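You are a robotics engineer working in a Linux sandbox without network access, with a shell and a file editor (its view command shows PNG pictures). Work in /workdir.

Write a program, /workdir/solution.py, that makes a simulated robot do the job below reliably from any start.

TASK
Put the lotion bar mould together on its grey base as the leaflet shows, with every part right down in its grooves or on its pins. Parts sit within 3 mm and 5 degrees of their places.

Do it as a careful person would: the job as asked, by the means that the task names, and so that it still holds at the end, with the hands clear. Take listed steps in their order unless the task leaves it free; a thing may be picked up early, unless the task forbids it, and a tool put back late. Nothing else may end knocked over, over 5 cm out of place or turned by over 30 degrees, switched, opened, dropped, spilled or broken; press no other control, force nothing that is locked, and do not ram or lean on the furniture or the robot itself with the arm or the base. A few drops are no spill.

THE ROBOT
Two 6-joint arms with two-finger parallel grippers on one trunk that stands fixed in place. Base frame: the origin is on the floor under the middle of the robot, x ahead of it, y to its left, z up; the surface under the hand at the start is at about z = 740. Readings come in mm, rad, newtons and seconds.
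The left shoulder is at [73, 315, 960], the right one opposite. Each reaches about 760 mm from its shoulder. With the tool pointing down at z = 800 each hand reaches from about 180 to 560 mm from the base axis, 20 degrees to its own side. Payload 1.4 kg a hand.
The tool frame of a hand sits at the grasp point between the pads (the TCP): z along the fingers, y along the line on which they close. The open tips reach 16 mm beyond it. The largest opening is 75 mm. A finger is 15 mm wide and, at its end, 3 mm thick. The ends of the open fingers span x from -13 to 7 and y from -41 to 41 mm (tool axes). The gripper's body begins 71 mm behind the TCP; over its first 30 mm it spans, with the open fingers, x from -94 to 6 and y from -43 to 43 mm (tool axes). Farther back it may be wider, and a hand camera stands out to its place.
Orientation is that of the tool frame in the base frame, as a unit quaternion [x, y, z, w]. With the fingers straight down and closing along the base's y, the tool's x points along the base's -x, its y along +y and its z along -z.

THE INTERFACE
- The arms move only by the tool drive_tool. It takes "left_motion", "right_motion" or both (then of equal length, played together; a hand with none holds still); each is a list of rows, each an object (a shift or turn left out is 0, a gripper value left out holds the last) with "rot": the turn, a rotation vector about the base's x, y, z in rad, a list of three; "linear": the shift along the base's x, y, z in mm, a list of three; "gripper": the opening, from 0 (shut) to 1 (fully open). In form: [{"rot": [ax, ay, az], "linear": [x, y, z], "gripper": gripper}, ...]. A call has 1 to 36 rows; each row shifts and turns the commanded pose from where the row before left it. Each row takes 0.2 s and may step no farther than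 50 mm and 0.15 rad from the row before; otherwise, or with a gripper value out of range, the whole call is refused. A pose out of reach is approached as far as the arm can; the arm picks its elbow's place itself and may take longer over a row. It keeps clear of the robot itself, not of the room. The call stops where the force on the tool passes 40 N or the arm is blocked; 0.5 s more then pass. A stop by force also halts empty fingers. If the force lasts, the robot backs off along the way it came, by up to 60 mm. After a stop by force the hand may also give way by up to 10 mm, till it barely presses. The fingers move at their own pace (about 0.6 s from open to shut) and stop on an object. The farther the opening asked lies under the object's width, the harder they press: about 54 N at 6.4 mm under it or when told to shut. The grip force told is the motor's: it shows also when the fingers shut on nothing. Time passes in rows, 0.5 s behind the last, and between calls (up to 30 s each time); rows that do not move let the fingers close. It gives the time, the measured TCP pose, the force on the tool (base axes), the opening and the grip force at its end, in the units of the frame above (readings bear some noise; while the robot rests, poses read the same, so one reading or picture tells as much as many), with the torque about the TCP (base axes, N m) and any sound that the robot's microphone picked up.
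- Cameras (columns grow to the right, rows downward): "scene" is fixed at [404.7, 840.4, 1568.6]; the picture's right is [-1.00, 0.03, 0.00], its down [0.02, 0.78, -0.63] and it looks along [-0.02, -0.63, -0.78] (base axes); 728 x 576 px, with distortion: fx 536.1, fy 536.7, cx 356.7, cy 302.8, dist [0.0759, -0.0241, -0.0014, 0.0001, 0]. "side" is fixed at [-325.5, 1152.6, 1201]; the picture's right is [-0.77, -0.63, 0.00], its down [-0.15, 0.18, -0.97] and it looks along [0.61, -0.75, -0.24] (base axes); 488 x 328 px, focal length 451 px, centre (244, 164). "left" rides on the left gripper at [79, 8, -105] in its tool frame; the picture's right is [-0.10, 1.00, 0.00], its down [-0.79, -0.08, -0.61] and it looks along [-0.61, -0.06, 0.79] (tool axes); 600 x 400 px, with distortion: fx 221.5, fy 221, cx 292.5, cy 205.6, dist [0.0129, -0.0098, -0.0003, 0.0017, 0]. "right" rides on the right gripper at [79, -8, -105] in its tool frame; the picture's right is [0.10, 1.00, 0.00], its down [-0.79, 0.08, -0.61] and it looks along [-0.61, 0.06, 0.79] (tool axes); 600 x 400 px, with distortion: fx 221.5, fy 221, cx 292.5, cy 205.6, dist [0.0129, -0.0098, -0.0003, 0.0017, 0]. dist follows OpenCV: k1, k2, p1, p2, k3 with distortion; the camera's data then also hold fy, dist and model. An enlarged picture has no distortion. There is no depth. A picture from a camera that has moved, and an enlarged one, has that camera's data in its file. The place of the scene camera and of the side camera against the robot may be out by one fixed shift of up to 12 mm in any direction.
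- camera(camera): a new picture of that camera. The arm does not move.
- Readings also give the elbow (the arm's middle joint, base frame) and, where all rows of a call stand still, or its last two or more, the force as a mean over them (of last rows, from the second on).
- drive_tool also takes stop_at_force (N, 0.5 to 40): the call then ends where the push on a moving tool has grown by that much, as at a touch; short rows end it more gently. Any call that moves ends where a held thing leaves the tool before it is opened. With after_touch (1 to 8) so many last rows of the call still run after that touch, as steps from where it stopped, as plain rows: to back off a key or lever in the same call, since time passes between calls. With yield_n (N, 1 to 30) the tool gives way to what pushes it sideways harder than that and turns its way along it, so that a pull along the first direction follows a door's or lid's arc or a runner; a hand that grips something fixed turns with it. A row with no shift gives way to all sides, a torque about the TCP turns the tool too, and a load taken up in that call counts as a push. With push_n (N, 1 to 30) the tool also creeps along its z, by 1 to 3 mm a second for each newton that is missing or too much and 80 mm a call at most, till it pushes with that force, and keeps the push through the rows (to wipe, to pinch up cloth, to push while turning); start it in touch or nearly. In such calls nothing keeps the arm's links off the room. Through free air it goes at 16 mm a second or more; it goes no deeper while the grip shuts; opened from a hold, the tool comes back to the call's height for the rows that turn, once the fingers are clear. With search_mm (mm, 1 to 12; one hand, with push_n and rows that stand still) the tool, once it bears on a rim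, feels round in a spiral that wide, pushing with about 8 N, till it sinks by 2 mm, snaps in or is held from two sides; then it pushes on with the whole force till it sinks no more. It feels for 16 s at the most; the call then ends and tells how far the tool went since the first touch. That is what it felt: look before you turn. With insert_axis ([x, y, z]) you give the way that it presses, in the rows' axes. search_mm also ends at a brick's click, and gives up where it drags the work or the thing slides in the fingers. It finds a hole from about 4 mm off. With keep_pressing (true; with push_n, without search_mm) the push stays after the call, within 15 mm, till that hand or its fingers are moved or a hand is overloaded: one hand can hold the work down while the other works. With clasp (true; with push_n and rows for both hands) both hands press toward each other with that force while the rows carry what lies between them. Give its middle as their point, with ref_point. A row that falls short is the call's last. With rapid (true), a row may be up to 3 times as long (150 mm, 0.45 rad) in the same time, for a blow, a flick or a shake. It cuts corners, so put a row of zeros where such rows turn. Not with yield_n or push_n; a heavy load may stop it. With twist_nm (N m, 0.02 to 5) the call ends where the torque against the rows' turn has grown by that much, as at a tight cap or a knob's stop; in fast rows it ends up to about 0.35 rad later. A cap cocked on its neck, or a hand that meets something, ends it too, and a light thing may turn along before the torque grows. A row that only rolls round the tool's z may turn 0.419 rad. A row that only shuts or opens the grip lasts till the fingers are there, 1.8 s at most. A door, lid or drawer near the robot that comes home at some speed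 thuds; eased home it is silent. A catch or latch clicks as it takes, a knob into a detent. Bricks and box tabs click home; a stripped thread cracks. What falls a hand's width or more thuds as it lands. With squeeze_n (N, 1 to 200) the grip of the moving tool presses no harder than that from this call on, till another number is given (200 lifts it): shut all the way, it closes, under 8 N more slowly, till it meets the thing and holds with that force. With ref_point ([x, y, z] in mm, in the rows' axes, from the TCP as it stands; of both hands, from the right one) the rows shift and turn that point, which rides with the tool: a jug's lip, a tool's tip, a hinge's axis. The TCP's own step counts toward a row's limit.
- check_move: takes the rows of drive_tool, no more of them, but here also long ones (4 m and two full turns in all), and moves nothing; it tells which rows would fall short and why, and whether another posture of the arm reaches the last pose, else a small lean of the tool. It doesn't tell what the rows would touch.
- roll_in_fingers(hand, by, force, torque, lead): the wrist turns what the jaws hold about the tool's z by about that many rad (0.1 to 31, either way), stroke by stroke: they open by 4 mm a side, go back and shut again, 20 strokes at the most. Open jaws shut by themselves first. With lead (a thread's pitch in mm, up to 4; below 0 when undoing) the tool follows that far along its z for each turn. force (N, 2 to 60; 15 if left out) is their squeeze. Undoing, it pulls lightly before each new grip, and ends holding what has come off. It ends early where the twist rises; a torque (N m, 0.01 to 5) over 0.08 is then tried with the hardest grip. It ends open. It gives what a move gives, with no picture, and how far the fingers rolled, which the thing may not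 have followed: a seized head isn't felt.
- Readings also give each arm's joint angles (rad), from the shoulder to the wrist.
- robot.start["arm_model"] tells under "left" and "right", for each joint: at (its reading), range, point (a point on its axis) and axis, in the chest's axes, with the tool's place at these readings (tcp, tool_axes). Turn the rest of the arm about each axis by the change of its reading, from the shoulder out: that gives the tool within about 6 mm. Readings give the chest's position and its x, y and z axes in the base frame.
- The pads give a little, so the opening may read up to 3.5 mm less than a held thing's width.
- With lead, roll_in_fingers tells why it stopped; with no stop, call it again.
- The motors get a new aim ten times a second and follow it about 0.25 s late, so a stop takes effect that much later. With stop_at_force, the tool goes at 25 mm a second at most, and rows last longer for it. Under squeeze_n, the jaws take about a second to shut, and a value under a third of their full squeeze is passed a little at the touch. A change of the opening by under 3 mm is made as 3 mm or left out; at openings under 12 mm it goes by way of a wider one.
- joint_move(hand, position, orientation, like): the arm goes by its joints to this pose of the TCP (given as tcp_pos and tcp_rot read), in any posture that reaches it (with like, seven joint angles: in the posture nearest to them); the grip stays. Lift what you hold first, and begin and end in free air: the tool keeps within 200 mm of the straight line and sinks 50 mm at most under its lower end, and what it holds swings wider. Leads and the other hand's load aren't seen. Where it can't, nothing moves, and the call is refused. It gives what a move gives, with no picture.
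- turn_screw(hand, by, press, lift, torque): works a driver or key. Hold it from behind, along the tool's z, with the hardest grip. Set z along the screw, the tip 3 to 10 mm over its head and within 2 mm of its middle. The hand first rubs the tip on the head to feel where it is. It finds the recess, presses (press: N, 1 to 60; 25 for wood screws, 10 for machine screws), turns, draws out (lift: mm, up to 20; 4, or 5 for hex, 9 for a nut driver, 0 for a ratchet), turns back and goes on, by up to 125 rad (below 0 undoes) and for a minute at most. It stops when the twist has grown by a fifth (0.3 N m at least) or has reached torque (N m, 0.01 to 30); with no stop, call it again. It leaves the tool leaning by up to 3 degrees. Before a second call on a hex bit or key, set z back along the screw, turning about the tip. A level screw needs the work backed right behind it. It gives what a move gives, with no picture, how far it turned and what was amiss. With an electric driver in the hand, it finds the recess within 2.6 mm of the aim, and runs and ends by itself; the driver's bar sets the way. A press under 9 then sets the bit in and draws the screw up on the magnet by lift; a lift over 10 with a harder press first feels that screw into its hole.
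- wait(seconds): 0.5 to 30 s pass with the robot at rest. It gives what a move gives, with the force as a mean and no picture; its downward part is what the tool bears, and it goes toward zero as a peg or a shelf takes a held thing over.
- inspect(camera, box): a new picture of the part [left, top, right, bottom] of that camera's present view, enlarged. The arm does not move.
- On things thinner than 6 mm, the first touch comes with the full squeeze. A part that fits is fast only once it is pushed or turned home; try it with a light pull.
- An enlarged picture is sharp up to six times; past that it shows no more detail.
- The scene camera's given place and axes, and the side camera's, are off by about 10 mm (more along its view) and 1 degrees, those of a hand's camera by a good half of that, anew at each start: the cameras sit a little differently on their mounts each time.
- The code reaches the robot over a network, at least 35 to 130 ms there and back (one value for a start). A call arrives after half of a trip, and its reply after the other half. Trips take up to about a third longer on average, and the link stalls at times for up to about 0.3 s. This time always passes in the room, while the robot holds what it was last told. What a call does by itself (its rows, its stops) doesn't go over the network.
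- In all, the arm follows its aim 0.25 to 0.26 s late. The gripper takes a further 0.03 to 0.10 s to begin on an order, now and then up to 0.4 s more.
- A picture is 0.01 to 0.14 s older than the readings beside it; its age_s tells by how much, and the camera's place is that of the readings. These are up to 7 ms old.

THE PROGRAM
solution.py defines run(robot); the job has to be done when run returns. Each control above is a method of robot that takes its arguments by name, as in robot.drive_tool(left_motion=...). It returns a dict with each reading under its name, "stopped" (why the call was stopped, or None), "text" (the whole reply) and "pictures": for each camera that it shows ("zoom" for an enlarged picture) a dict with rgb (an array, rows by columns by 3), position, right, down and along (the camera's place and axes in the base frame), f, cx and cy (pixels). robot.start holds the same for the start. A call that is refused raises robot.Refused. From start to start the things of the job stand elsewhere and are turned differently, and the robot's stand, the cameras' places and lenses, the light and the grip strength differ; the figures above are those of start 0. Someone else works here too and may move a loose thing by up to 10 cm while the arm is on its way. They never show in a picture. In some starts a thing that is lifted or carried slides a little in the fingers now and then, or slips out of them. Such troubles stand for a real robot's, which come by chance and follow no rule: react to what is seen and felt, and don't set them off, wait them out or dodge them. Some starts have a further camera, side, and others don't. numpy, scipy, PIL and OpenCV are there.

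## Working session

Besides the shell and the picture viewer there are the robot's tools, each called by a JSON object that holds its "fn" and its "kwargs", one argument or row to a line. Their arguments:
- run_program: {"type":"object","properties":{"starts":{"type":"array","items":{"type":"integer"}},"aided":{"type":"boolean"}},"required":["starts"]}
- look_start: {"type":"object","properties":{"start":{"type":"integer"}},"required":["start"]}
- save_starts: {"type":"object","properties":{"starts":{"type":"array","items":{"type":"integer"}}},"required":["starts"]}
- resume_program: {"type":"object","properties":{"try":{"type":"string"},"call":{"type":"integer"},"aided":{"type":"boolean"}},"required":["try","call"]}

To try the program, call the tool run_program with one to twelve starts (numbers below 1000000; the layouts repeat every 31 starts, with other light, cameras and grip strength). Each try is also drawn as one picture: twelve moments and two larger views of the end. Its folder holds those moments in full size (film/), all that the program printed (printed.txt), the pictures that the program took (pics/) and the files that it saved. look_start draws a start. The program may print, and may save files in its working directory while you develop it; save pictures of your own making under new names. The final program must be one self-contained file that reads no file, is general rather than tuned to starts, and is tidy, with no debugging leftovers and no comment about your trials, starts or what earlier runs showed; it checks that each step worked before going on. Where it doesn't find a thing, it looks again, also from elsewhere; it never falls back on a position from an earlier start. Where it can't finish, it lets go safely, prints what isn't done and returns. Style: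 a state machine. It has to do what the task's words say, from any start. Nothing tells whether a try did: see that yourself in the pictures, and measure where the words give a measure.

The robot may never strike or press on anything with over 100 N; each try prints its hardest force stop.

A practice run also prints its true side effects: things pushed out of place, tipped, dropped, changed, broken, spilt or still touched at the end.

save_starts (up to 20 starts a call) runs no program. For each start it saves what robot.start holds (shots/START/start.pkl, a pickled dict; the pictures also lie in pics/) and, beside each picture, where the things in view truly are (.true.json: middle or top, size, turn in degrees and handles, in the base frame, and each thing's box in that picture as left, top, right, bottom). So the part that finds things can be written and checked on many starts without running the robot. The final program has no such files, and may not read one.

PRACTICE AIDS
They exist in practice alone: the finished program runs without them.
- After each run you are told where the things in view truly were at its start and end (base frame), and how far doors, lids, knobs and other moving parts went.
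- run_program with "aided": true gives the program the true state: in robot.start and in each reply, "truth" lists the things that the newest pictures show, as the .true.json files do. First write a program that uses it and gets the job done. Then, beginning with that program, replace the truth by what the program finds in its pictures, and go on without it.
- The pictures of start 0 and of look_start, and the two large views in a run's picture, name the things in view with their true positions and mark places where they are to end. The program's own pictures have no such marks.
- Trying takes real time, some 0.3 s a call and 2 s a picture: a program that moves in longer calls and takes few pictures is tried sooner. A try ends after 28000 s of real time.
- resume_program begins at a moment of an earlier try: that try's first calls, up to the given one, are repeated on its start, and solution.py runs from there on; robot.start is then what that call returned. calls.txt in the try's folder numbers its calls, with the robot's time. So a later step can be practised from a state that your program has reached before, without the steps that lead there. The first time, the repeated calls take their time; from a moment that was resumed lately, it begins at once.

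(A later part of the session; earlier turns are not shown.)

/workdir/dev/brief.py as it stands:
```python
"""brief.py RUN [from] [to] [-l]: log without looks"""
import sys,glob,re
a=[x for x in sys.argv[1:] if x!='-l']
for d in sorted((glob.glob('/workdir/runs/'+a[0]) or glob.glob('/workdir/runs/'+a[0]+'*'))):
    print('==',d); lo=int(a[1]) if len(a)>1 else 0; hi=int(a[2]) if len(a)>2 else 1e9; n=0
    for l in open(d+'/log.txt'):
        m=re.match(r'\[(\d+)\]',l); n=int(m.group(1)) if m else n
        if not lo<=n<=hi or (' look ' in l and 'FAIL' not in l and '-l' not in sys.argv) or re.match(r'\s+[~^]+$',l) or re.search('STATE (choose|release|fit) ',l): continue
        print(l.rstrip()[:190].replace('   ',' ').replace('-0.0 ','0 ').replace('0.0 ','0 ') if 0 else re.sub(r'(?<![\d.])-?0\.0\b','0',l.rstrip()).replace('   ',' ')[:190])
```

```bash
cd /workdir/dev; ls ../runs | tail -12; python3 brief.py '024_start0' 880 1400 | cut -c1-175 | head -150
```

```text
023_start24
023_start8
024_start0
024_start1
024_start13
024_start19
024_start20
024_start24
024_start3
024_start6
024_start7
024_start8
== /workdir/runs/024_start0
[887] STATE pick t=993 real=1641 left lock bar at (-132.8 2.8 63.7 | 0.1 0.8 -92.5) seat (-87.0 0 62.0 | 0 0 90.0) cost 0 approach (-15.6 0 12.0 | 0 -12.0 0) open 32 depth 14
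[900] STATE route t=1004 real=1656
[906] move to (0 -0.3 21.1 | 0 -3.0 0) got (-1.4 0.5 21.1 | 0 -2.8 0.1) hand (-14.4 -0.2 12.6 | -0.4 -11.7 -0.2) m0.92/172 Fz -0.2
[909] move to (0 -0.3 11.6 | 0 -3.0 0) got (-1.5 0.2 11.2 | 0.1 -3.0 0.1) hand (-14.4 -0.2 12.5 | -0.4 -11.6 -0.2) m0.93/171 Fz -0.7
[912] move to (-0.1 -0.3 11.2 | 0 -3.5 0) got (0 -0.1 11.6 | -0.2 -3.7 0.1) hand (-14.4 -0.2 12.4 | -0.4 -11.5 -0.2) m0.92/167 Fz -0.6
[915] move to (0.1 -0.2 6.5 | 0 -0.3 0) got (0.1 -0.5 5.9 | -0.4 -0.5 0.3) hand (-14.4 -0.2 12.4 | -0.3 -11.4 -0.2) m0.92/167 Fz 0.5
[918] move to (0 0 1.3 | 0 0 0) got (0.1 0.2 2.3 | 0 -0.2 0.2) hand (-14.4 -0.3 12.3 | -0.3 -11.4 -0.2) m0.94/165 Fz 1.0
[927] STATE pick t=1023 real=1694 left lock bar at (-132.5 2.3 64.4 | -0.4 0.2 -92.5) seat (-87.0 0 62.0 | 0 0 90.0) cost 0 approach (-15.6 0 12.0 | 0 -12.0 0) open 32 depth 1
[940] STATE route t=1034 real=1709
[946] move to (0 -0.3 21.1 | 0 -3.0 -0.1) got (0.1 -1.4 19.7 | 0 -2.6 0) hand (-17.2 -0.3 9.7 | -0.8 -11.0 0) m0.91/173 Fz 0.5
[949] move to (0 -0.2 21.1 | 0 -3.0 -0.1) got (-0.6 -1.5 20.0 | -0.3 -3.0 0.1) hand (-17.1 -0.3 9.6 | -0.9 -11.0 0) m0.90/178 Fz -2.2
[952] move to (0 -0.2 11.6 | 0 -3.0 -0.1) got (-0.1 0.8 12.6 | 0.2 -3.0 0.1) hand (-17.1 -0.3 9.5 | -0.9 -11.0 0) m0.90/180 Fz 0.5
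[955] move to (0 -0.2 11.2 | 0 -3.5 -0.1) got (0.4 0.2 12.5 | 0 -3.4 -0.1) hand (-17.1 -0.3 9.5 | -0.9 -11.0 0) m0.90/179 Fz 0.5
[958] move to (0.2 -0.2 6.5 | 0 -0.3 -0.1) got (-0.8 0.1 5.8 | -0.1 -0.5 0.2) hand (-17.1 -0.3 9.4 | -0.9 -11.0 -0.1) m0.91/174 Fz -1.0
[961] move to (0 0 3.1 | 0 0 0) got (0.5 0.7 3.1 | 0.1 -0.2 0.1) hand (-17.1 -0.4 9.4 | -1.0 -11.0 -0.1) m0.92/181 Fz 0.3
[970] STATE pick t=1053 real=1749 left lock bar at (-132.0 2.3 64.8 | -0.8 -0.1 -92.4) seat (-87.0 0 62.0 | 0 0 90.0) cost 0 approach (-15.6 0 12.0 | 0 -12.0 0) open 32 depth 
[983] STATE route t=1064 real=1764
[989] move to (-0.1 -0.1 21.1 | 0 -3.0 -0.1) got (0 -0.3 21.6 | 0.1 -2.6 -0.4) hand (-14.6 -0.4 12.5 | -0.3 -11.6 -0.2) m0.93/163 Fz 0.7
[992] move to (-0.1 -0.1 11.6 | 0 -3.0 -0.1) got (-0.7 -0.7 10.6 | 0 -2.9 -0.1) hand (-14.6 -0.4 12.4 | -0.4 -11.5 -0.3) m0.92/166 Fz -0.6
[995] move to (-0.2 -0.1 11.2 | 0 -3.5 -0.1) got (0 -0.7 10.7 | 0.2 -3.4 -0.1) hand (-14.6 -0.4 12.4 | -0.4 -11.4 -0.3) m0.91/168 Fz -0.6
[998] move to (0 -0.1 6.5 | 0 -0.3 -0.1) got (0.1 -0.2 7.0 | 0.1 -0.9 -0.2) hand (-14.6 -0.4 12.3 | -0.4 -11.4 -0.3) m0.92/171 Fz -0.8
[1001] move to (0 0 1.3 | 0 0 0) got (0.6 0 2.9 | 0.1 -0.6 0) hand (-14.6 -0.4 12.3 | -0.5 -11.4 -0.3) m0.93/175 Fz 1.8
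[1010] STATE pick t=1082 real=1803 left lock bar at (-132.6 2.5 64.0 | -0.6 0.7 -92.6) seat (-87.0 0 62.0 | 0 0 90.0) cost 0 approach (-15.6 0 12.0 | 0 -12.0 0) open 32 depth 
[1023] STATE route t=1094 real=1816
[1029] move to (0.2 -0.1 21.1 | 0 -3.0 -0.3) got (0.4 -1.7 20.0 | 0 -2.7 -0.3) hand (-15.4 -0.3 11.3 | -0.2 -11.2 -0.2) m0.91/166 Fz -0.3
[1032] move to (0.2 -0.1 21.1 | 0 -3.0 -0.3) got (-0.1 -0.2 21.4 | -0.2 -3.1 -0.2) hand (-15.4 -0.3 11.3 | -0.3 -11.2 -0.2) m0.93/161 Fz -0.1
[1035] move to (0.2 -0.1 11.6 | 0 -3.0 -0.3) got (-0.2 0.7 12.2 | 0.1 -3.0 -0.1) hand (-15.4 -0.3 11.3 | -0.3 -11.2 -0.2) m0.92/172 Fz 1.1
[1038] move to (0.1 0 11.2 | 0 -3.5 -0.3) got (0.1 0.2 11.5 | -0.1 -3.3 -0.3) hand (-15.4 -0.3 11.3 | -0.3 -11.2 -0.2) m0.92/173 Fz -1.5
[1041] move to (0.3 0.1 6.5 | 0 -0.3 -0.3) got (-0.6 0.9 6.0 | -0.3 -0.6 0) hand (-15.4 -0.3 11.2 | -0.3 -11.2 -0.2) m0.91/172 Fz 0.5
[1044] move to (0 0 2.0 | 0 0 0) got (-0.5 0.6 2.4 | 0 -0.3 -0.1) hand (-15.4 -0.3 11.2 | -0.3 -11.2 -0.2) m0.93/166 Fz 0.5
[1053] STATE pick t=1113 real=1852 left lock bar at (-131.8 3.2 64.8 | -0.9 0.1 -92.6) seat (-87.0 0 62.0 | 0 0 90.0) cost 0 approach (-15.6 0 12.0 | 0 -12.0 0) open 32 depth 
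[1069] STATE route t=1126 real=1867
[1075] move to (0.1 -0.1 21.1 | 0 -3.0 -0.2) got (1.0 0.1 22.1 | 0 -2.7 -0.4) hand (-14.6 -0.3 11.5 | -0.7 -11.8 -0.1) m0.92/174 Fz 1.5
[1078] move to (0.1 0 11.6 | 0 -3.0 -0.2) got (0.4 0.6 12.0 | 0.3 -2.9 -0.2) hand (-14.6 -0.3 11.5 | -0.8 -11.8 -0.1) m0.93/180 Fz 0.7
[1081] move to (0.1 0 11.2 | 0 -3.5 -0.2) got (0 0.3 10.7 | 0.1 -3.7 0) hand (-14.6 -0.3 11.5 | -0.9 -11.8 -0.1) m0.93/178 Fz 0.4
[1084] move to (0.3 0 6.5 | 0 -0.3 -0.2) got (0.6 -0.2 5.3 | 0.2 -0.9 -0.4) hand (-14.6 -0.3 11.5 | -0.9 -11.7 -0.2) m0.91/186 Fz 0
[1087] move to (0 0 1.8 | 0 0 0) got (0.3 -0.1 2.8 | 0.2 -0.4 0) hand (-14.6 -0.3 11.4 | -0.9 -11.7 -0.2) m0.94/180 Fz 1.0
[1096] STATE pick t=1145 real=1904 left lock bar at (-132.5 2.5 64.7 | -0.6 -0.2 -92.5) seat (-87.0 0 62.0 | 0 0 90.0) cost 0 approach (-15.6 0 12.0 | 0 -12.0 0) open 32 depth
[1109] STATE route t=1156 real=1919
[1115] move to (0.3 -0.1 21.1 | 0 -3.0 -0.2) got (-0.1 -1.7 18.7 | -0.3 -2.8 -0.2) hand (-15.2 -0.3 12.0 | -0.4 -11.6 -0.1) m0.93/169 Fz -1.2
[1118] move to (0.3 0 21.1 | 0 -3.0 -0.2) got (0 -0.6 20.6 | -0.3 -2.8 -0.1) hand (-15.2 -0.3 11.9 | -0.4 -11.6 -0.1) m0.93/167 Fz -2.9
[1121] move to (0.3 0 11.6 | 0 -3.0 -0.2) got (0.4 0.2 12.5 | -0.1 -2.8 -0.2) hand (-15.2 -0.3 12.1 | -0.4 -11.7 -0.1) m0.93/170 Fz 1.3
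[1124] move to (0.3 0 11.2 | 0 -3.5 -0.2) got (0.1 1.0 12.1 | 0 -3.3 -0.2) hand (-15.2 -0.3 12.1 | -0.4 -11.7 -0.1) m0.92/172 Fz -1.6
[1127] move to (0.6 0.1 6.5 | 0 -0.3 -0.2) got (-0.1 0.1 6.4 | -0.1 -0.5 0.1) hand (-15.2 -0.3 12.0 | -0.4 -11.6 -0.2) m0.92/169 Fz -0.8
[1130] move to (0 0 1.5 | 0 0 0) got (0.7 0.5 3.4 | 0.1 0 0) hand (-15.2 -0.3 12.0 | -0.4 -11.6 -0.2) m0.92/173 Fz 1.1
[1139] STATE pick t=1176 real=1959 left lock bar at (-132.4 2.3 63.8 | -0.5 1.0 -92.6) seat (-87.0 0 62.0 | 0 0 90.0) cost 0 approach (-15.6 0 12.0 | 0 -12.0 0) open 32 depth 
[1152] STATE route t=1187 real=1973
[1158] move to (0.3 0 21.1 | 0 -3.0 -0.2) got (-0.7 -0.5 19.9 | 0.2 -2.7 -0.1) hand (-16.2 -0.1 11.7 | -1.0 -11.3 -0.1) m0.90/178 Fz -0.4
[1161] move to (0.3 0 11.6 | 0 -3.0 -0.2) got (0.3 -0.6 12.0 | 0 -3.0 -0.3) hand (-16.2 -0.1 11.7 | -1.0 -11.2 -0.1) m0.92/175 Fz 0
[1164] move to (0.2 0 11.2 | 0 -3.5 -0.2) got (-0.3 -0.1 12.1 | 0 -3.1 -0.2) hand (-16.2 -0.1 11.7 | -1.0 -11.2 -0.1) m0.94/178 Fz -0.2
[1167] move to (0.5 0 6.5 | 0 -0.3 -0.2) got (0.3 0.8 5.5 | -0.1 -0.6 -0.3) hand (-16.2 -0.1 11.6 | -1.0 -11.2 -0.1) m0.92/186 Fz -0.3
[1170] move to (0 0 1.8 | 0 0 0) got (0.2 0 2.3 | -0.2 -0.2 -0.3) hand (-16.2 -0.2 11.6 | -1.0 -11.2 -0.1) m0.93/183 Fz 1.3
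[1179] STATE pick t=1205 real=2012 left lock bar at (-132.5 2.1 64.1 | -0.8 0.5 -92.6) seat (-87.0 0 62.0 | 0 0 90.0) cost 0 approach (-15.6 0 12.0 | 0 -12.0 0) open 32 depth 
[1195] STATE route t=1218 real=2028
[1201] move to (0.2 -0.1 21.1 | 0 -3.0 -0.2) got (1.0 -0.8 20.6 | 0.1 -2.7 -0.5) hand (-15.4 -0.2 12.2 | -0.4 -11.2 -0.2) m0.93/166 Fz 1.9
[1204] move to (0.2 -0.1 11.6 | 0 -3.0 -0.2) got (-1.3 0.6 11.9 | -0.1 -3.0 -0.2) hand (-15.4 -0.2 12.1 | -0.5 -11.2 -0.2) m0.92/176 Fz 1.1
[1207] move to (0 -0.2 11.2 | 0 -3.5 -0.2) got (-0.9 -0.3 11.0 | -0.1 -3.3 -0.2) hand (-15.4 -0.2 12.1 | -0.5 -11.2 -0.2) m0.92/173 Fz -1.1
[1210] move to (0.1 -0.2 6.5 | 0 -0.3 -0.1) got (-1.3 0.2 6.6 | -0.1 -0.7 -0.1) hand (-15.4 -0.2 12.0 | -0.5 -11.2 -0.2) m0.91/172 Fz -0.2
[1213] move to (0 0 1.5 | 0 0 0) got (-0.3 0.7 3.0 | 0.1 -0.3 -0.2) hand (-15.4 -0.2 12.0 | -0.5 -11.2 -0.2) m0.94/171 Fz 0.4
[1222] STATE pick t=1236 real=2064 right lock bar at (-132.4 3.6 64.0 | -0.6 0.7 -92.6) seat (-87.0 0 62.0 | 0 0 90.0) cost 0 approach (15.6 0 12.0 | 18.8 0 179.0) open 32 dep
[1236] STATE route t=1255 real=2085
[1242] move to (-0.5 0.1 21.1 | 0 -3.0 -0.3) got (-1.7 2.3 21.1 | -0.1 -2.5 -0.2) hand (-16.4 0 10.9 | 0.3 -11.7 0) m0.95/142 Fz -1.1
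[1245] move to (-0.5 0.1 21.1 | 0 -3.0 -0.2) got (-0.9 1.0 20.2 | -0.4 -2.9 -0.2) hand (-16.4 0 10.8 | 0.4 -11.6 0) m0.92/158 Fz -0.4
[1248] move to (-0.5 0 11.6 | 0 -3.0 -0.2) got (-1.6 0.6 12.0 | -0.2 -2.7 -0.2) hand (-16.4 0 10.8 | 0.4 -11.6 0) m0.92/195 Fz 1.8
[1251] move to (-0.6 0.1 11.2 | 0 -3.5 -0.3) got (-2.1 0 10.4 | 0.1 -3.1 -0.4) hand (-16.4 0.1 10.7 | 0.5 -11.5 0) m0.88/194 Fz 0.6
[1254] move to (-0.4 0.2 6.5 | 0 -0.3 -0.3) got (-0.9 -0.3 5.6 | 0 -0.2 -0.2) hand (-16.4 0.1 10.7 | 0.5 -11.6 0) m0.95/196 Fz -0.5
[1257] move to (0 0 2.3 | 0 0 0) got (-0.4 -0.6 1.9 | 0.1 0.1 0) hand (-16.4 0.1 10.8 | 0.6 -11.6 0) m0.94/195 Fz -1.0
[1266] STATE pick t=1275 real=2127 left lock bar at (-132.0 2.5 63.0 | -0.1 0.8 87.6) seat (-87.0 0 62.0 | 0 0 90.0) cost 0 approach (15.6 0 12.0 | 18.8 0 179.0) open 32 depth
[1280] STATE route t=1294 real=2146
[1286] move to (0 0.1 21.1 | 0 -3.0 -0.1) got (0 -1.0 19.9 | -0.1 -2.7 -0.2) hand (-15.0 0 10.3 | -0.6 -12.2 0.1) m0.90/179 Fz -0.3
[1289] move to (0.1 0.1 11.6 | 0 -3.0 -0.1) got (0 -0.4 13.0 | 0.1 -2.8 -0.2) hand (-14.9 0 10.3 | -0.7 -12.2 0.1) m0.93/180 Fz 0.7
[1292] move to (0.1 0 11.2 | 0 -3.5 -0.1) got (-0.1 -0.9 11.0 | 0.1 -3.2 -0.1) hand (-14.9 0 10.3 | -0.7 -12.2 0.1) m0.92/174 Fz 0.1
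[1295] move to (0 -0.1 6.5 | 0 -0.3 0) got (-0.3 -0.3 5.5 | 0 -0.6 0.1) hand (-14.9 0 10.2 | -0.7 -12.2 0) m0.91/180 Fz 0.6
[1298] move to (0 0 2.6 | 0 0 0) got (-0.1 -0.6 2.5 | 0 -0.2 -0.1) hand (-14.9 0 10.2 | -0.7 -12.2 0) m0.94/179 Fz 0.5
[1307] STATE pick t=1312 real=2184 right lock bar at (-132.9 3.2 63.1 | 0.2 0.8 -92.5) seat (-87.0 0 62.0 | 0 0 90.0) cost 0 approach (15.6 0 12.0 | 18.8 0 179.0) open 32 dept
[1327] STATE route t=1334 real=2204
[1333] move to (-0.6 0.1 21.1 | 0 -3.0 0) got (-0.3 1.2 21.7 | -0.1 -2.7 0) hand (-15.4 0.1 11.2 | 0.2 -11.9 0) m0.94/157 Fz 0.2
[1336] move to (-0.6 0.1 11.6 | 0 -3.0 0) got (-0.7 0.7 13.2 | -0.3 -3.1 0) hand (-15.4 0.1 11.2 | 0.2 -11.8 0) m0.93/155 Fz 0.7
[1339] move to (-0.5 0.1 11.2 | 0 -3.5 0) got (-1.4 1.1 10.7 | 0.1 -3.3 -0.1) hand (-15.4 0.1 11.1 | 0.3 -11.8 0.1) m0.94/153 Fz -0.5
[1342] move to (-0.6 0.1 6.5 | 0 -0.3 0) got (-1.7 0.1 5.7 | 0.4 -0.6 -0.1) hand (-15.4 0.1 11.1 | 0.3 -11.8 0.1) m0.94/160 Fz -0.4
[1345] move to (0 0 2.1 | 0 0 0) got (-0.9 0.4 2.0 | -0.1 -0.1 0) hand (-15.4 0.1 11.0 | 0.3 -11.8 0.1) m0.94/150 Fz -1.3
[1354] STATE pick t=1353 real=2244 left lock bar at (-132.9 1.9 63.2 | -0.6 0.2 87.4) seat (-87.0 0 62.0 | 0 0 90.0) cost 0 approach (15.6 0 12.0 | 18.8 0 179.0) open 32 depth
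[1368] STATE route t=1372 real=2262
[1369] STOPPED stopped in row 6 (left hand): the held thing left the tool; the commanded pose is now the measured one
[1369] PRINT Trouble in state fit: the move was stopped: stopped in row 6 (left hand): the held thing left the tool; the commanded pose is now the measured one
[1369] STATE give_up t=1374 real=2265
[1375] PRINT Trouble in state give_up: the lock bar is not where it was
[1375] STATE report t=1380 real=2274
[1375] PRINT Not done: 1 of 2 lock bars are not in place.
[1375] seated c0 c0 c0 c0 w0 w0 w-0.1 w0 t0.1 p0 t0.1 p0 l-0.1
```

```bash
cd /workdir/dev; python3 brief.py '024_start0' 740 930 -l | cut -c1-200 | head -120; cat looks.py; ls ../runs/024_start0; cat dbg.py
```

```text
== /workdir/runs/024_start0
[742] look r  be0.93/39 bd0.58/530 ct0.89/25 wl0.89/43 pr0.83/42 lr0.89/183 lr0.73/128 tip [ -10.9 -341.7  9.5] w31.2
[745] look r  be0.92/39 bd0.64/506 ct0.87/24 wl0.91/33 pr0.69/23 lr0.93/121 lr0.77/164 tip [ -10.8 -341.6  9.7] w17.0
[746] STATE route t=850 real=1444
[747] STOPPED stopped in row 7 (right hand): the held thing left the tool; the commanded pose is now the measured one
[747] PRINT Trouble in state fit: the move was stopped: stopped in row 7 (right hand): the held thing left the tool; the commanded pose is now the measured one
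[747] STATE recover t=852 real=1445
[748] STATE survey t=853 real=1446
[751] look s  be0.80/176 bd0.89/463 ct0.93/48 ct0.75/45 wl0.60/39 wl0.98/204 wl0.96/18 wl0.98/20 tr0.97/18 pr0.88/59 tr1.00/14 pr0.83/17 lr1.00/21
[753] look s  be0.82/25 bd0.91/594 wl0.81/11 wl1.00/24 wl0.96/18 pr0.63/19 pr0.78/17 lr1.00/21
[755] look s  be0.79/49 bd0.84/759 ct0.92/17 ct0.85/31 wl0.98/76 wl1.00/24 wl0.98/158 wl0.99/57 tr0.98/43 pr0.93/102 tr0.91/41 pr0.77/150 lr0.77/164
[757] look s  be0.88/212 bd0.88/641 ct0.93/18 ct0.84/31 ct0.94/51 ct0.87/43 wl0.93/102 wl0.98/223 wl0.99/160 wl1.00/74 tr0.80/62 pr0.89/149 tr0.71/48 pr0.85/150 lr1.00/21
[757] STATE search t=857 real=1453
[760] look r  be0.61/72 bd0.76/736 ct0.85/47 wl0.83/55 lr0.93/170 tip [ 7.8 -312.9  140.8] w74.9
[760] guess lock bar near [  -7. -341.] score 6.2 match 0.79 par 43 (-10.2 -341.6 8.6 | -0.8 0 0.3) mid [ -10. -342. 14.]
[763] look r  be0.74/58 bd0.83/515 ct0.84/32 wl0.98/58 lr0.90/156 tip [  16.3 -374.4  139.8] w74.9
[763] guess lock bar near [  -7. -341.] score 9.4 match 0.87 par 78 (-10.2 -341.8 8.4 | -1.4 0 0.3) mid [ -10. -342. 13.]
[763] STATE pick t=873 real=1470 right lock bar at (-10.2 -341.8 8.4 | -1.4 0 0.3) seat (87.0 0 62.0 | 0 0 90.0) cost 21 approach (-68.4 0 15.2 | 0 -38.0 0) open 32 depth 13
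[766] look r  be0.78/66 bd0.82/897 ct0.74/14 wl0.96/19 wl0.93/56 lr0.96/296 lr0.84/236 tip [ -10.6 -341.3  100.9] w31.2
[769] look r  be0.91/41 bd0.67/663 ct0.86/23 wl0.92/22 lr0.95/206 lr0.77/194 tip [ -10.2 -340.7 30.8] w31.2
[772] look r  be0.94/39 bd0.61/516 ct0.91/24 wl0.85/43 pr0.93/43 lr0.75/202 lr0.71/124 tip [  -9.6 -340.6  9.2] w31.2
[775] look r  be0.93/37 bd0.65/503 ct0.84/24 wl0.86/42 pr0.95/44 lr0.83/154 lr0.72/156 tip [ -10.2 -340.8  8.4] w17.3
[776] STATE route t=893 real=1486
[779] look r  be0.74/180 bd0.90/198 ct0.91/84 ct0.80/54 wl1.00/100 wl0.55/84 wl0.92/166 wl0.98/54 tr0.80/139 pr0.77/76 tr0.70/32 pr0.21/92 lr0.83/154 tip [ 86.7 -65.8  94.5] w17.3
[782] look r  be0.71/181 bd0.70/189 ct0.75/90 ct0.85/39 wl0.93/51 wl0.58/84 wl0.86/229 wl0.97/45 tr0.83/129 pr0.99/11 tr0.78/30 pr0.48/86 lr0.79/137 tip [ 86.3 -59.6  80.3] w17.0
[782] move to (-0.4 -0.4 21.1 | 0 -3.0 0) got (0.3 0.8 21.4 | 0.2 -2.9 0.2) hand (-68.4 0.1 13.6 | -0.1 -37.9 0.6) m0.79/137 Fz 2.3
[785] look r  be0.68/167 bd0.90/176 ct0.73/109 ct0.87/38 wl1.00/24 wl0.91/60 wl0.89/248 wl0.99/40 tr0.88/103 tr0.66/30 pr0.85/78 lr0.80/139 tip [ 86.6 -60.9  69.2] w17.0
[785] move to (-0.4 -0.4 11.6 | 0 -3.0 0) got (-0.9 0.4 10.3 | 0.3 -2.8 0.1) hand (-68.4 0.1 13.6 | -0.1 -37.9 0.5) m0.80/139 Fz 0.9
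[788] look r  be0.68/166 bd0.90/177 ct0.70/109 ct0.87/35 wl0.99/13 wl0.99/59 wl0.90/247 wl0.99/40 tr0.86/103 pr0.99/10 tr0.66/29 pr0.99/76 lr0.76/145 tip [ 86.9 -60.6  68.5] w17.0
[788] move to (-0.4 -0.3 11.2 | 0 -3.5 0) got (-0.6 0.2 9.8 | 0.2 -3.1 0.1) hand (-68.4 0.1 13.7 | -0.1 -37.9 0.5) m0.76/145 Fz -0.3
[791] look r  be0.68/164 bd0.89/169 ct0.77/126 ct0.90/36 wl0.97/12 wl0.94/61 wl0.87/261 wl0.98/43 tr0.85/104 tr0.82/27 pr0.96/75 lr0.84/142 tip [ 87.4 -61. 66.9] w17.0
[791] move to (-0.2 -0.3 6.5 | 0 -0.3 0) got (-0.9 -0.6 5.5 | 0.3 -0.5 -0.1) hand (-68.5 0.1 13.6 | -0.1 -38.0 0.5) m0.84/142 Fz -0.9
[794] look r  be0.68/158 bd0.84/170 ct0.78/114 ct0.87/33 wl0.94/52 wl0.89/257 wl0.99/41 tr0.83/100 tr0.54/27 pr0.85/73 lr0.81/139 tip [ 87.5 -60.1  62.5] w17.0
[794] move to (0 0 -0.9 | 0 0 0) got (0 -0.4 0.8 | 0 -0.2 0.2) hand (-68.5 0 13.7 | -0.1 -38.0 0.5) m0.81/139 Fz 0.8
[797] look r  be0.66/158 bd0.85/170 ct0.71/117 ct0.87/34 wl0.94/53 wl0.94/256 wl0.99/42 tr0.88/100 tr0.66/27 pr0.60/74 lr0.83/140 tip [ 87.4 -60. 62.7] w17.0
[800] look r  be0.69/167 bd0.89/151 ct0.86/97 ct0.85/33 wl0.98/26 wl0.94/47 wl0.92/254 wl0.99/42 tr0.90/91 tr0.77/29 pr0.60/67 lr0.75/244 tip [ 87.7 -59.7  62.8] w26.2
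[803] look r  be0.76/203 bd0.66/201 ct0.93/76 ct0.77/42 wl0.92/42 wl0.54/87 wl0.93/258 wl0.99/48 tr0.86/130 pr0.60/17 tr0.59/55 pr0.49/101 lr0.92/215 tip [ 89.  -58.7  87.2] w26.2
[803] STATE pick t=915 real=1524 right lock bar at (-0.1 -391.1 8.3 | -0.9 0 0) seat (-87.0 0 62.0 | 0 0 90.0) cost 0 approach (-15.6 0 12.0 | 0 -12.0 0) open 32 depth 14
[806] look r  be0.64/65 bd0.78/825 ct0.90/14 wl0.95/30 lr0.92/26 lr0.96/217 tip [  50.4 -381.6  103.6] w32.2
[809] look r  be0.97/37 bd0.79/774 lr0.94/263 tip [  48.7 -386.9 27.9] w32.2
[812] look r  be1.00/25 bd0.76/683 lr0.96/260 tip [  49.  -388.3  4.7] w32.2
[815] look r  be1.00/24 bd0.81/692 lr0.97/168 tip [  48.6 -388.3  4. ] w17.0
[816] STATE route t=931 real=1538
[819] look r  be0.46/14 bd0.78/32 wl0.77/36 wl0.70/146 wl0.99/181 tr0.41/164 pr0.38/127 tr0.81/213 pr0.36/205 lr0.99/149 lr0.87/164 tip [-85.9 -19.2  93.8] w17.0
[822] look r  bd0.96/58 ct0.60/17 wl0.93/36 wl0.80/118 wl0.99/139 wl0.83/36 tr0.42/141 pr0.35/133 tr0.91/245 pr0.33/233 lr0.93/147 lr0.94/151 tip [-88.9 -13.6  76.5] w17.0
[822] move to (-0.3 0.2 21.1 | 0 -3.0 0.1) got (0 1.9 20.4 | 0.1 -2.9 0.4) hand (-15.4 0.1 10.8 | 0.2 -11.7 0) m0.94/151 Fz -0.1
[825] look r  bd0.88/53 ct0.66/16 wl0.93/36 wl0.75/120 wl0.98/144 tr0.49/146 pr0.47/129 tr0.92/242 pr0.33/233 lr0.93/148 lr0.93/154 tip [-88.  -13.7  77.4] w17.0
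[825] move to (-0.3 0.3 21.1 | 0 -3.0 0.1) got (-0.1 0.9 21.4 | 0 -2.9 0.1) hand (-15.3 0.1 10.7 | 0.2 -11.7 0) m0.93/154 Fz -2.2
[828] look r  bd0.65/58 ct0.60/12 wl0.93/36 wl0.78/112 wl0.99/159 tr0.22/138 pr0.33/124 tr0.90/243 pr0.31/234 lr0.91/148 lr0.91/155 tip [-87.7 -13.9  68.4] w17.0
[828] move to (-0.3 0.3 11.6 | 0 -3.0 0.1) got (-0.3 0.6 12.5 | 0.1 -3.2 0.1) hand (-15.3 0.1 10.7 | 0.2 -11.6 0) m0.91/155 Fz 1.9
[831] look r  bd0.77/56 ct0.60/22 wl0.96/36 wl0.68/109 wl0.99/176 wl0.75/11 tr0.28/134 pr0.32/124 tr0.91/233 pr0.29/231 lr0.94/149 lr0.93/136 tip [-88.5 -14.8  65.8] w17.0
[831] move to (-0.4 0.3 11.2 | 0 -3.5 0.1) got (-1.2 1.4 10.1 | 0.1 -3.6 0.1) hand (-15.3 0.1 10.6 | 0.2 -11.5 0) m0.93/136 Fz -1.1
[834] look r  bd0.38/64 wl0.93/36 wl0.79/105 wl0.99/174 tr0.39/141 pr0.29/116 tr0.90/237 pr0.31/232 lr0.91/144 lr0.93/171 tip [-86.3 -14.7  64.5] w17.0
[834] move to (-0.5 0.2 6.5 | 0 -0.3 0) got (-0.9 -0.8 8.1 | -0.1 -0.8 0) hand (-15.3 0.1 10.7 | 0.2 -11.5 0) m0.93/171 Fz -0.1
[837] look r  bd0.28/51 ct0.60/13 wl0.90/36 wl0.76/102 wl0.99/199 tr0.34/133 pr0.37/114 tr0.92/234 pr0.31/236 lr0.92/147 lr0.93/169 tip [-87.1 -14.5  61.3] w17.0
[837] move to (0 0 2.3 | 0 0 0) got (-0.6 0 4.7 | 0.2 -0.4 0.1) hand (-15.3 0.1 10.7 | 0.2 -11.5 0) m0.93/169 Fz 0.4
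[840] look r  bd0.38/51 ct0.90/29 wl0.91/38 wl0.75/98 wl0.99/196 tr0.31/134 pr0.43/116 tr0.94/232 pr0.29/235 lr0.95/147 lr0.93/161 tip [-87.5 -14.7  60. ] w17.0
[843] look r  bd0.66/85 ct0.96/27 wl0.94/38 wl0.68/88 wl1.00/206 tr0.22/135 pr0.39/112 tr0.92/219 pr0.29/235 lr0.95/147 lr0.95/252 tip [-87.2 -14.5  59.7] w25.9
[846] look r  bd0.63/122 ct1.00/15 wl0.89/37 wl0.61/121 wl0.99/150 tr0.37/165 pr0.33/112 tr0.92/229 pr0.33/229 lr0.99/146 lr0.91/379 tip [-86.3 -13.7  85.4] w25.9
[846] STATE pick t=954 real=1580 left lock bar at (-131.7 1.8 63.5 | -0.2 0.5 87.3) seat (-87.0 0 62.0 | 0 0 90.0) cost 0 approach (15.6 0 12.0 | 18.8 0 179.0) open 32 depth 14
[850] look l  bd0.83/200 ct0.70/30 wl0.83/34 wl0.85/153 wl0.78/161 tr0.72/178 pr0.71/208 tr0.92/195 pr0.52/145 lr0.98/168 lr0.96/164 tip [-84. 14.9 111.9] w31.4
[853] look l  bd0.81/114 ct0.80/40 wl0.93/33 wl0.78/166 wl0.75/116 wl0.97/20 tr0.59/148 pr0.33/232 tr0.86/220 pr0.80/109 lr0.99/154 lr0.95/190 tip [-87.4  12.8  82. ] w31.4
[856] look l  be0.62/16 bd0.94/61 ct0.81/56 wl0.96/37 wl0.84/203 wl0.82/102 wl0.96/32 tr0.49/119 pr0.29/233 tr0.88/222 pr0.74/115 lr0.99/160 lr0.94/199 tip [-88.2  13.3  59.5] w31.4
[859] look l  be0.65/17 bd0.96/52 ct0.82/56 wl0.94/37 wl0.96/214 wl0.81/111 wl0.99/37 tr0.50/114 pr0.29/231 tr0.89/233 pr0.80/122 lr0.99/160 lr0.92/169 tip [-87.9  13.3  58.9] w17.3
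[860] STATE route t=975 real=1601
[863] look l  bd0.86/140 ct0.87/40 wl0.93/35 wl0.83/124 wl0.68/161 wl0.98/61 tr0.74/139 pr0.44/215 tr0.97/202 pr0.69/131 lr0.99/154 lr0.91/181 tip [-88.3  12.6  96.6] w17.3
[866] look l  bd0.91/106 ct0.93/35 wl0.93/35 wl0.98/147 wl0.77/117 wl0.99/69 tr0.67/121 pr0.59/224 tr0.93/222 pr0.71/125 lr1.00/155 lr0.94/181 tip [-88.7  11.6  77.8] w17.3
[866] move to (-0.1 -0.2 21.1 | 0 -3.0 0) got (1.1 -1.4 21.1 | 0 -2.5 -0.1) hand (-14.5 -0.1 11.2 | -0.6 -11.8 -0.2) m0.94/181 Fz 1.6
[869] look l  be0.77/10 bd0.91/75 ct0.77/22 wl0.93/34 wl0.96/196 wl0.76/109 wl0.98/42 tr0.56/115 pr0.48/228 tr0.92/223 pr0.74/125 lr0.99/156 lr0.91/173 tip [-88.2  13.7  68.1] w17.3
[869] move to (-0.1 -0.2 11.6 | 0 -3.0 0) got (-0.9 -0.9 11.6 | 0.1 -2.7 0) hand (-14.5 -0.2 11.1 | -0.6 -11.7 -0.1) m0.91/173 Fz -0.5
[872] look l  be0.70/10 bd0.91/74 ct0.77/26 wl0.99/33 wl0.94/202 wl0.73/112 wl0.99/52 tr0.49/114 pr0.48/227 tr0.93/222 pr0.68/127 lr0.99/160 lr0.94/177 tip [-88.2  13.7  67.5] w17.0
[872] move to (-0.2 -0.3 11.2 | 0 -3.5 0.1) got (-1.0 -0.8 11.3 | -0.1 -3.3 0.2) hand (-14.5 -0.2 11.0 | -0.6 -11.6 -0.1) m0.94/177 Fz 0.2
[875] look l  be0.53/15 bd0.87/65 ct0.76/19 wl0.97/34 wl0.76/216 wl0.79/107 wl0.99/38 tr0.62/115 pr0.31/228 tr0.87/224 pr0.77/120 lr0.99/157 lr0.93/172 tip [-88.1  13.9  62.9] w17.0
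[875] move to (-0.2 -0.4 6.5 | 0 -0.3 0.2) got (-0.9 -0.7 6.2 | 0.1 -0.6 0.3) hand (-14.5 -0.2 10.9 | -0.6 -11.6 -0.1) m0.93/172 Fz 0.4
[878] look l  be0.62/16 bd0.91/59 ct0.86/30 wl0.96/36 wl0.77/206 wl0.76/112 wl0.99/33 tr0.59/112 pr0.29/230 tr0.84/232 pr0.85/122 lr0.99/160 lr0.94/172 tip [-88.2  13.2  59.3] w17.0
[878] move to (0 0 2.2 | 0 0 0) got (-0.2 -0.8 2.5 | -0.2 -0.3 -0.1) hand (-14.5 -0.2 10.8 | -0.6 -11.6 -0.1) m0.94/172 Fz 0.2
[881] look l  be0.69/16 bd0.92/58 ct0.89/30 wl0.96/36 wl0.76/207 wl0.76/112 wl1.00/35 tr0.59/112 pr0.29/232 tr0.88/235 pr0.70/122 lr0.99/160 lr0.95/173 tip [-88.2  13.2  59.3] w17.0
[884] look l  be0.60/15 bd0.90/53 ct0.88/43 wl0.93/36 wl0.75/207 wl0.73/106 wl0.99/40 tr0.47/114 pr0.29/233 tr0.87/232 pr0.74/117 lr0.99/161 lr0.93/193 tip [-87.9  12.9  59.3] w26.2
[887] look l  bd0.87/127 ct0.91/16 wl0.96/33 wl0.79/160 wl0.76/116 wl1.00/19 tr0.57/155 pr0.33/229 tr0.79/217 pr0.69/111 lr0.99/155 lr0.96/188 tip [-87.9  12.8  85.3] w26.2
[887] STATE pick t=993 real=1641 left lock bar at (-132.8 2.8 63.7 | 0.1 0.8 -92.5) seat (-87.0 0 62.0 | 0 0 90.0) cost 0 approach (-15.6 0 12.0 | 0 -12.0 0) open 32 depth 14
[890] look l  bd0.86/207 ct0.77/12 wl0.85/36 wl0.86/142 wl0.76/159 tr0.75/184 pr0.40/208 tr0.94/194 pr0.52/143 lr0.99/156 lr0.96/162 tip [-86.7  14.  114. ] w32.2
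[893] look l  bd0.74/107 ct0.78/16 wl0.96/34 wl0.80/196 wl0.76/124 wl0.98/31 tr0.75/152 pr0.37/229 tr0.81/211 pr0.56/123 lr0.99/153 lr0.94/197 tip [-86.6  13.7  84.1] w32.2
[896] look l  be0.60/20 bd0.92/55 ct0.79/29 wl0.96/36 wl0.77/215 wl0.75/96 wl0.98/40 tr0.59/119 pr0.31/232 tr0.90/222 pr0.67/115 lr0.99/157 lr0.93/209 tip [-88.8  13.9  60.8] w32.2
[899] look l  be0.50/18 bd0.91/59 ct0.88/29 wl0.97/36 wl0.74/206 wl0.79/108 wl1.00/32 tr0.53/116 pr0.34/232 tr0.91/233 pr0.76/123 lr0.99/160 lr0.94/167 tip [-87.9  13.3  60.3] w17.3
[900] STATE route t=1004 real=1656
[903] look l  bd0.87/141 ct0.86/31 wl0.94/35 wl0.80/149 wl0.68/158 wl0.98/61 tr0.74/145 pr0.44/215 tr0.88/198 pr0.93/128 lr0.99/153 lr0.92/176 tip [-88.2  13.9  97.3] w17.0
[906] look l  be0.77/10 bd0.89/106 ct0.77/23 wl0.99/32 wl0.86/174 wl0.82/117 wl1.00/33 tr0.80/127 pr0.62/225 tr0.94/212 pr0.61/129 lr1.00/153 lr0.92/172 tip [-86.8  14.2  79.1] w17.0
[906] move to (0 -0.3 21.1 | 0 -3.0 0) got (-1.4 0.5 21.1 | 0 -2.8 0.1) hand (-14.4 -0.2 12.6 | -0.4 -11.7 -0.2) m0.92/172 Fz -0.2
[909] look l  be0.70/10 bd0.91/76 ct0.69/17 wl0.96/34 wl0.77/198 wl0.81/109 wl0.99/27 tr0.57/120 pr0.51/224 tr0.90/213 pr0.62/126 lr0.99/155 lr0.93/171 tip [-87.1  14.3  69. ] w17.0
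[909] move to (0 -0.3 11.6 | 0 -3.0 0) got (-1.5 0.2 11.2 | 0.1 -3.0 0.1) hand (-14.4 -0.2 12.5 | -0.4 -11.6 -0.2) m0.93/171 Fz -0.7
[912] look l  be0.77/10 bd0.90/84 ct0.77/24 wl0.96/34 wl0.96/183 wl0.65/116 wl0.99/39 tr0.59/118 pr0.48/228 tr0.90/217 pr0.66/126 lr0.99/159 lr0.92/167 tip [-87.4  12.7  69.2] w17.0
[912] move to (-0.1 -0.3 11.2 | 0 -3.5 0) got (0 -0.1 11.6 | -0.2 -3.7 0.1) hand (-14.4 -0.2 12.4 | -0.4 -11.5 -0.2) m0.92/167 Fz -0.6
[915] look l  be0.69/13 bd0.93/64 ct0.77/20 wl0.96/35 wl0.84/205 wl0.77/107 wl0.99/45 tr0.50/118 pr0.31/229 tr0.92/236 pr0.90/122 lr0.99/157 lr0.92/167 tip [-87.9  12.8  64.1] w17.0
[915] move to (0.1 -0.2 6.5 | 0 -0.3 0) got (0.1 -0.5 5.9 | -0.4 -0.5 0.3) hand (-14.4 -0.2 12.4 | -0.3 -11.4 -0.2) m0.92/167 Fz 0.5
[918] look l  be0.60/15 bd0.90/66 ct0.83/31 wl0.96/36 wl0.78/206 wl0.87/108 wl0.99/27 tr0.56/116 pr0.41/232 tr0.90/234 pr0.82/121 lr0.99/160 lr0.94/165 tip [-87.2  12.9  60.5] w17.0
[918] move to (0 0 1.3 | 0 0 0) got (0.1 0.2 2.3 | 0 -0.2 0.2) hand (-14.4 -0.3 12.3 | -0.3 -11.4 -0.2) m0.94/165 Fz 1.0
[921] look l  be0.71/14 bd0.89/66 ct0.86/32 wl0.94/36 wl0.76/201 wl0.79/106 wl1.00/28 tr0.58/116 pr0.31/229 tr0.88/235 pr0.93/122 lr0.99/158 lr0.94/165 tip [-87.6  12.7  60.9] w17.0
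[924] look l  be0.90/10 bd0.93/62 ct0.81/58 wl0.94/36 wl0.76/202 wl0.77/103 wl0.97/32 tr0.66/117 pr0.31/234 tr0.89/238 pr0.85/116 lr0.99/160 lr0.93/193 tip [-88. 12.1  61. ] w26.2
[927] look l  bd0.88/130 ct0.81/18 wl0.96/34 wl0.82/141 wl0.71/137 wl1.00/17 tr0.73/155 pr0.33/230 tr0.91/223 pr0.75/130 lr0.99/155 lr0.92/178 tip [-87.1  11.4  86.1] w26.2
[927] STATE pick t=1023 real=1694 left lock bar at (-132.5 2.3 64.4 | -0.4 0.2 -92.5) seat (-87.0 0 62.0 | 0 0 90.0) cost 0 approach (-15.6 0 12.0 | 0 -12.0 0) open 32 depth 14
[930] look l  bd0.70/218 ct0.81/16 wl0.91/37 wl0.86/122 wl0.79/163 tr0.76/187 pr0.40/210 tr0.88/196 pr0.60/143 lr0.98/161 lr0.97/169 tip [-88.1  12.7 114.1] w32.2
"""looks.py RUN n1 n2 ... -> pics/m0.png (overlays)"""
import sys,glob; sys.path.insert(0,'/workdir/dev')
from dbg import *
d=sorted((glob.glob('/workdir/runs/'+sys.argv[1]) or glob.glob('/workdir/runs/'+sys.argv[1]+'*')))[0]; ims=[]
for n in sys.argv[2:]:
    im=np.array(Image.open('%s/look/%04d.jpg'%(d,int(n)))); cv2.putText(im,n,(5,20),0,.7,(255,0,255),2); ims.append(im)
sheet(ims,1 if max(i.shape[1] for i in ims)>700 else 2)
calls.txt
ck
film
film.png
log.txt
look
pics
printed.txt
solution.py
import os; os.environ.setdefault('OMP_NUM_THREADS','1'); os.environ.setdefault('OPENBLAS_NUM_THREADS','1')
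import numpy as np, cv2, pickle, time
cv2.setNumThreads(1)
from PIL import Image
np.set_printoptions(precision=2,suppress=True,linewidth=220)
def und(p):
    if 'dist' not in p: return p
    p=dict(p); K=np.array([[p['f'],0,p['cx']-.5],[0,p['fy'],p['cy']-.5],[0,0,1]]); K2=K.copy(); K2[1,1]=p['f']
    p['rgb']=cv2.undistort(np.ascontiguousarray(p['rgb']),K,np.array(p['dist'],float),None,K2); return p
def overlay(fit,k=1.5):
    import prog
    out=[]
    for s in fit.samples:
        im=cv2.resize(s.view.image.astype(np.uint8)[:396 if s.view.size[0]<700 else 576],None,fx=k,fy=k,interpolation=cv2.INTER_CUBIC)
        c=s.contrast(8); o,h=prog.nearest_peaks(c[:,5:12]); ok=(abs(o)<1.2)&(h>np.minimum(1.5+2.5*np.median(c,1),11))
        for u,n,g,w in zip((s.pixels+.5)*k-.5,s.normals,ok,s.weights):
            t=n[::-1]*(1,-1)*1.2; cv2.line(im,tuple(((u-t)*8).round().astype(int)),tuple(((u+t)*8).round().astype(int)),(0,0,255) if w<1 else (0,190,0) if g else (255,0,0),1,cv2.LINE_8,3)
        out.append(im)
    return out
def sheet(ims,cols,name='/workdir/pics/m0.png'):
    h=max(i.shape[0] for i in ims); w=max(i.shape[1] for i in ims); W=np.zeros((h*(-(-len(ims)//cols)),w*cols,3),np.uint8)
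    for k,i in enumerate(ims): W[k//cols*h:k//cols*h+i.shape[0],k%cols*w:k%cols*w+i.shape[1]]=i
    Image.fromarray(W).save(name)
def grades(S): return ' '.join('%s%.2f/%d'%(b.shape.name[0]+b.shape.name[-1],b.match,b.shown) for b in S.latest.bodies if b.shown>=10)
```

```bash
cd /workdir/dev; python3 looks.py 024_start0 846 927; cat ../runs/024_start0/printed.txt | tail -30; ls ../runs/024_start0/pics | tail -3; ls ../runs/024_start0/film
```

```text
Trouble in state fit: the wall does not go right down
Trouble in state fit: the move was stopped: stopped in row 7 (right hand): the held thing left the tool; the commanded pose is now the measured one
Trouble in state fit: the move was stopped: stopped in row 6 (left hand): the held thing left the tool; the commanded pose is now the measured one
Trouble in state give_up: the lock bar is not where it was
Not done: 1 of 2 lock bars are not in place.
calls 1375 state None seated 13 real 2274 {'inspect': 573, 'drive_tool': 1493}
997_zoom.png
998_zoom.json
998_zoom.png
00_0s.png
01_61s.png
02_120s.png
03_160s.png
04_228s.png
05_322s.png
06_455s.png
07_635s.png
08_873s.png
09_1023s.png
10_1195s.png
11_1381s.png
```

View /workdir/pics/m0.png

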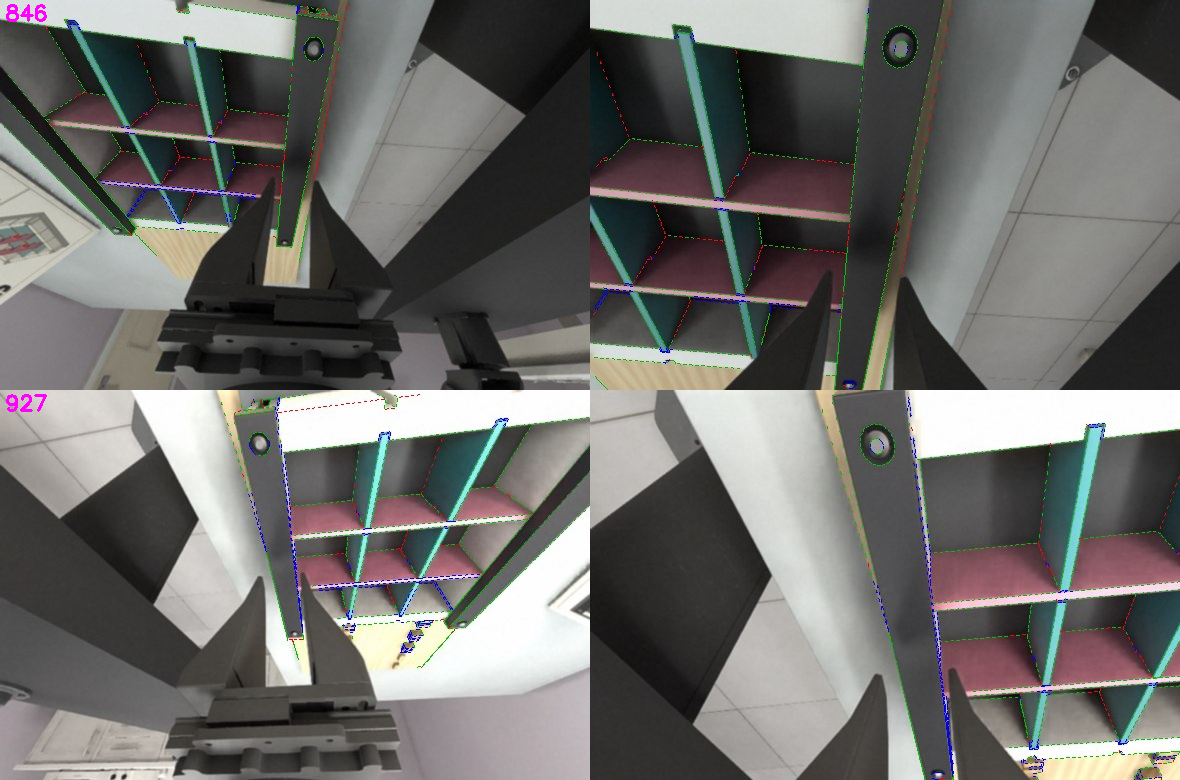

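```bash
cd /workdir/dev; grep -H "PRINT Trouble" ../runs/024_start*/log.txt | cut -c9-150
```

```text
024_start0/log.txt:[353] PRINT Trouble in state fit: the wall does not go right down
024_start0/log.txt:[747] PRINT Trouble in state fit: the move was stopped: stopped in row 7 (right hand): the held thing left the tool; the co
024_start0/log.txt:[1369] PRINT Trouble in state fit: the move was stopped: stopped in row 6 (left hand): the held thing left the tool; the co
024_start0/log.txt:[1375] PRINT Trouble in state give_up: the lock bar is not where it was
024_start1/log.txt:[596] PRINT Trouble in state fit: the pink divider does not go right down
024_start1/log.txt:[784] PRINT Trouble in state fit: the pink divider does not go right down
024_start1/log.txt:[864] PRINT Trouble in state fit: the pink divider does not go right down
024_start1/log.txt:[1325] PRINT Trouble in state fit: the pink divider does not go right down
024_start1/log.txt:[1457] PRINT Trouble in state fit: the pink divider does not go right down
024_start13/log.txt:[176] PRINT Trouble in state pick: the corner post is not where it was
024_start24/log.txt:[586] PRINT Trouble in state fit: the pink divider does not go right down
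024_start24/log.txt:[678] PRINT Trouble in state fit: the far end of the pink divider does not go in
024_start24/log.txt:[803] PRINT Trouble in state fit: the pink divider does not go right down
024_start24/log.txt:[880] PRINT Trouble in state fit: the pink divider does not go right down
024_start24/log.txt:[948] PRINT Trouble in state fit: the pink divider does not go right down
024_start24/log.txt:[1022] PRINT Trouble in state fit: the pink divider does not go right down
024_start24/log.txt:[1093] PRINT Trouble in state fit: the pink divider does not go right down
024_start24/log.txt:[1176] PRINT Trouble in state fit: the pink divider does not go right down
024_start24/log.txt:[1250] PRINT Trouble in state fit: the pink divider does not go right down
024_start24/log.txt:[1333] PRINT Trouble in state fit: the pink divider does not go right down
024_start24/log.txt:[1404] PRINT Trouble in state fit: the pink divider does not go right down
024_start24/log.txt:[1475] PRINT Trouble in state fit: the pink divider does not go right down
024_start3/log.txt:[466] PRINT Trouble in state release: the wall is not where it was
024_start3/log.txt:[668] PRINT Trouble in state fit: the far end of the pink divider does not go in
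024_start3/log.txt:[742] PRINT Trouble in state fit: the pink divider does not go right down
024_start3/log.txt:[823] PRINT Trouble in state fit: the far end of the pink divider does not go in
024_start3/log.txt:[894] PRINT Trouble in state fit: the pink divider does not go right down
024_start3/log.txt:[978] PRINT Trouble in state fit: the far end of the pink divider does not go in
024_start3/log.txt:[1061] PRINT Trouble in state fit: the far end of the pink divider does not go in
024_start3/log.txt:[1156] PRINT Trouble in state fit: the far end of the pink divider does not go in
024_start3/log.txt:[1189] PRINT Trouble in state release: the pink divider is not where it was
024_start6/log.txt:[95] PRINT Trouble in state release: the corner post is not where it was
024_start7/log.txt:[666] PRINT Trouble in state fit: the pink divider does not go right down
024_start7/log.txt:[740] PRINT Trouble in state fit: the pink divider does not go right down
024_start7/log.txt:[808] PRINT Trouble in state fit: the pink divider does not go right down
024_start7/log.txt:[879] PRINT Trouble in state fit: the pink divider does not go right down
024_start7/log.txt:[965] PRINT Trouble in state fit: the pink divider does not go right down
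024_start7/log.txt:[1051] PRINT Trouble in state fit: the far end of the pink divider does not go in
024_start7/log.txt:[1124] PRINT Trouble in state fit: the pink divider does not go right down
024_start7/log.txt:[1219] PRINT Trouble in state fit: the far end of the pink divider does not go in
024_start7/log.txt:[1304] PRINT Trouble in state fit: the far end of the pink divider does not go in
024_start7/log.txt:[1389] PRINT Trouble in state fit: the far end of the pink divider does not go in
024_start7/log.txt:[1462] PRINT Trouble in state fit: the pink divider does not go right down
024_start7/log.txt:[1551] PRINT Trouble in state fit: the far end of the pink divider does not go in
024_start8/log.txt:[301] PRINT Trouble in state release: the wall is not where it was
```

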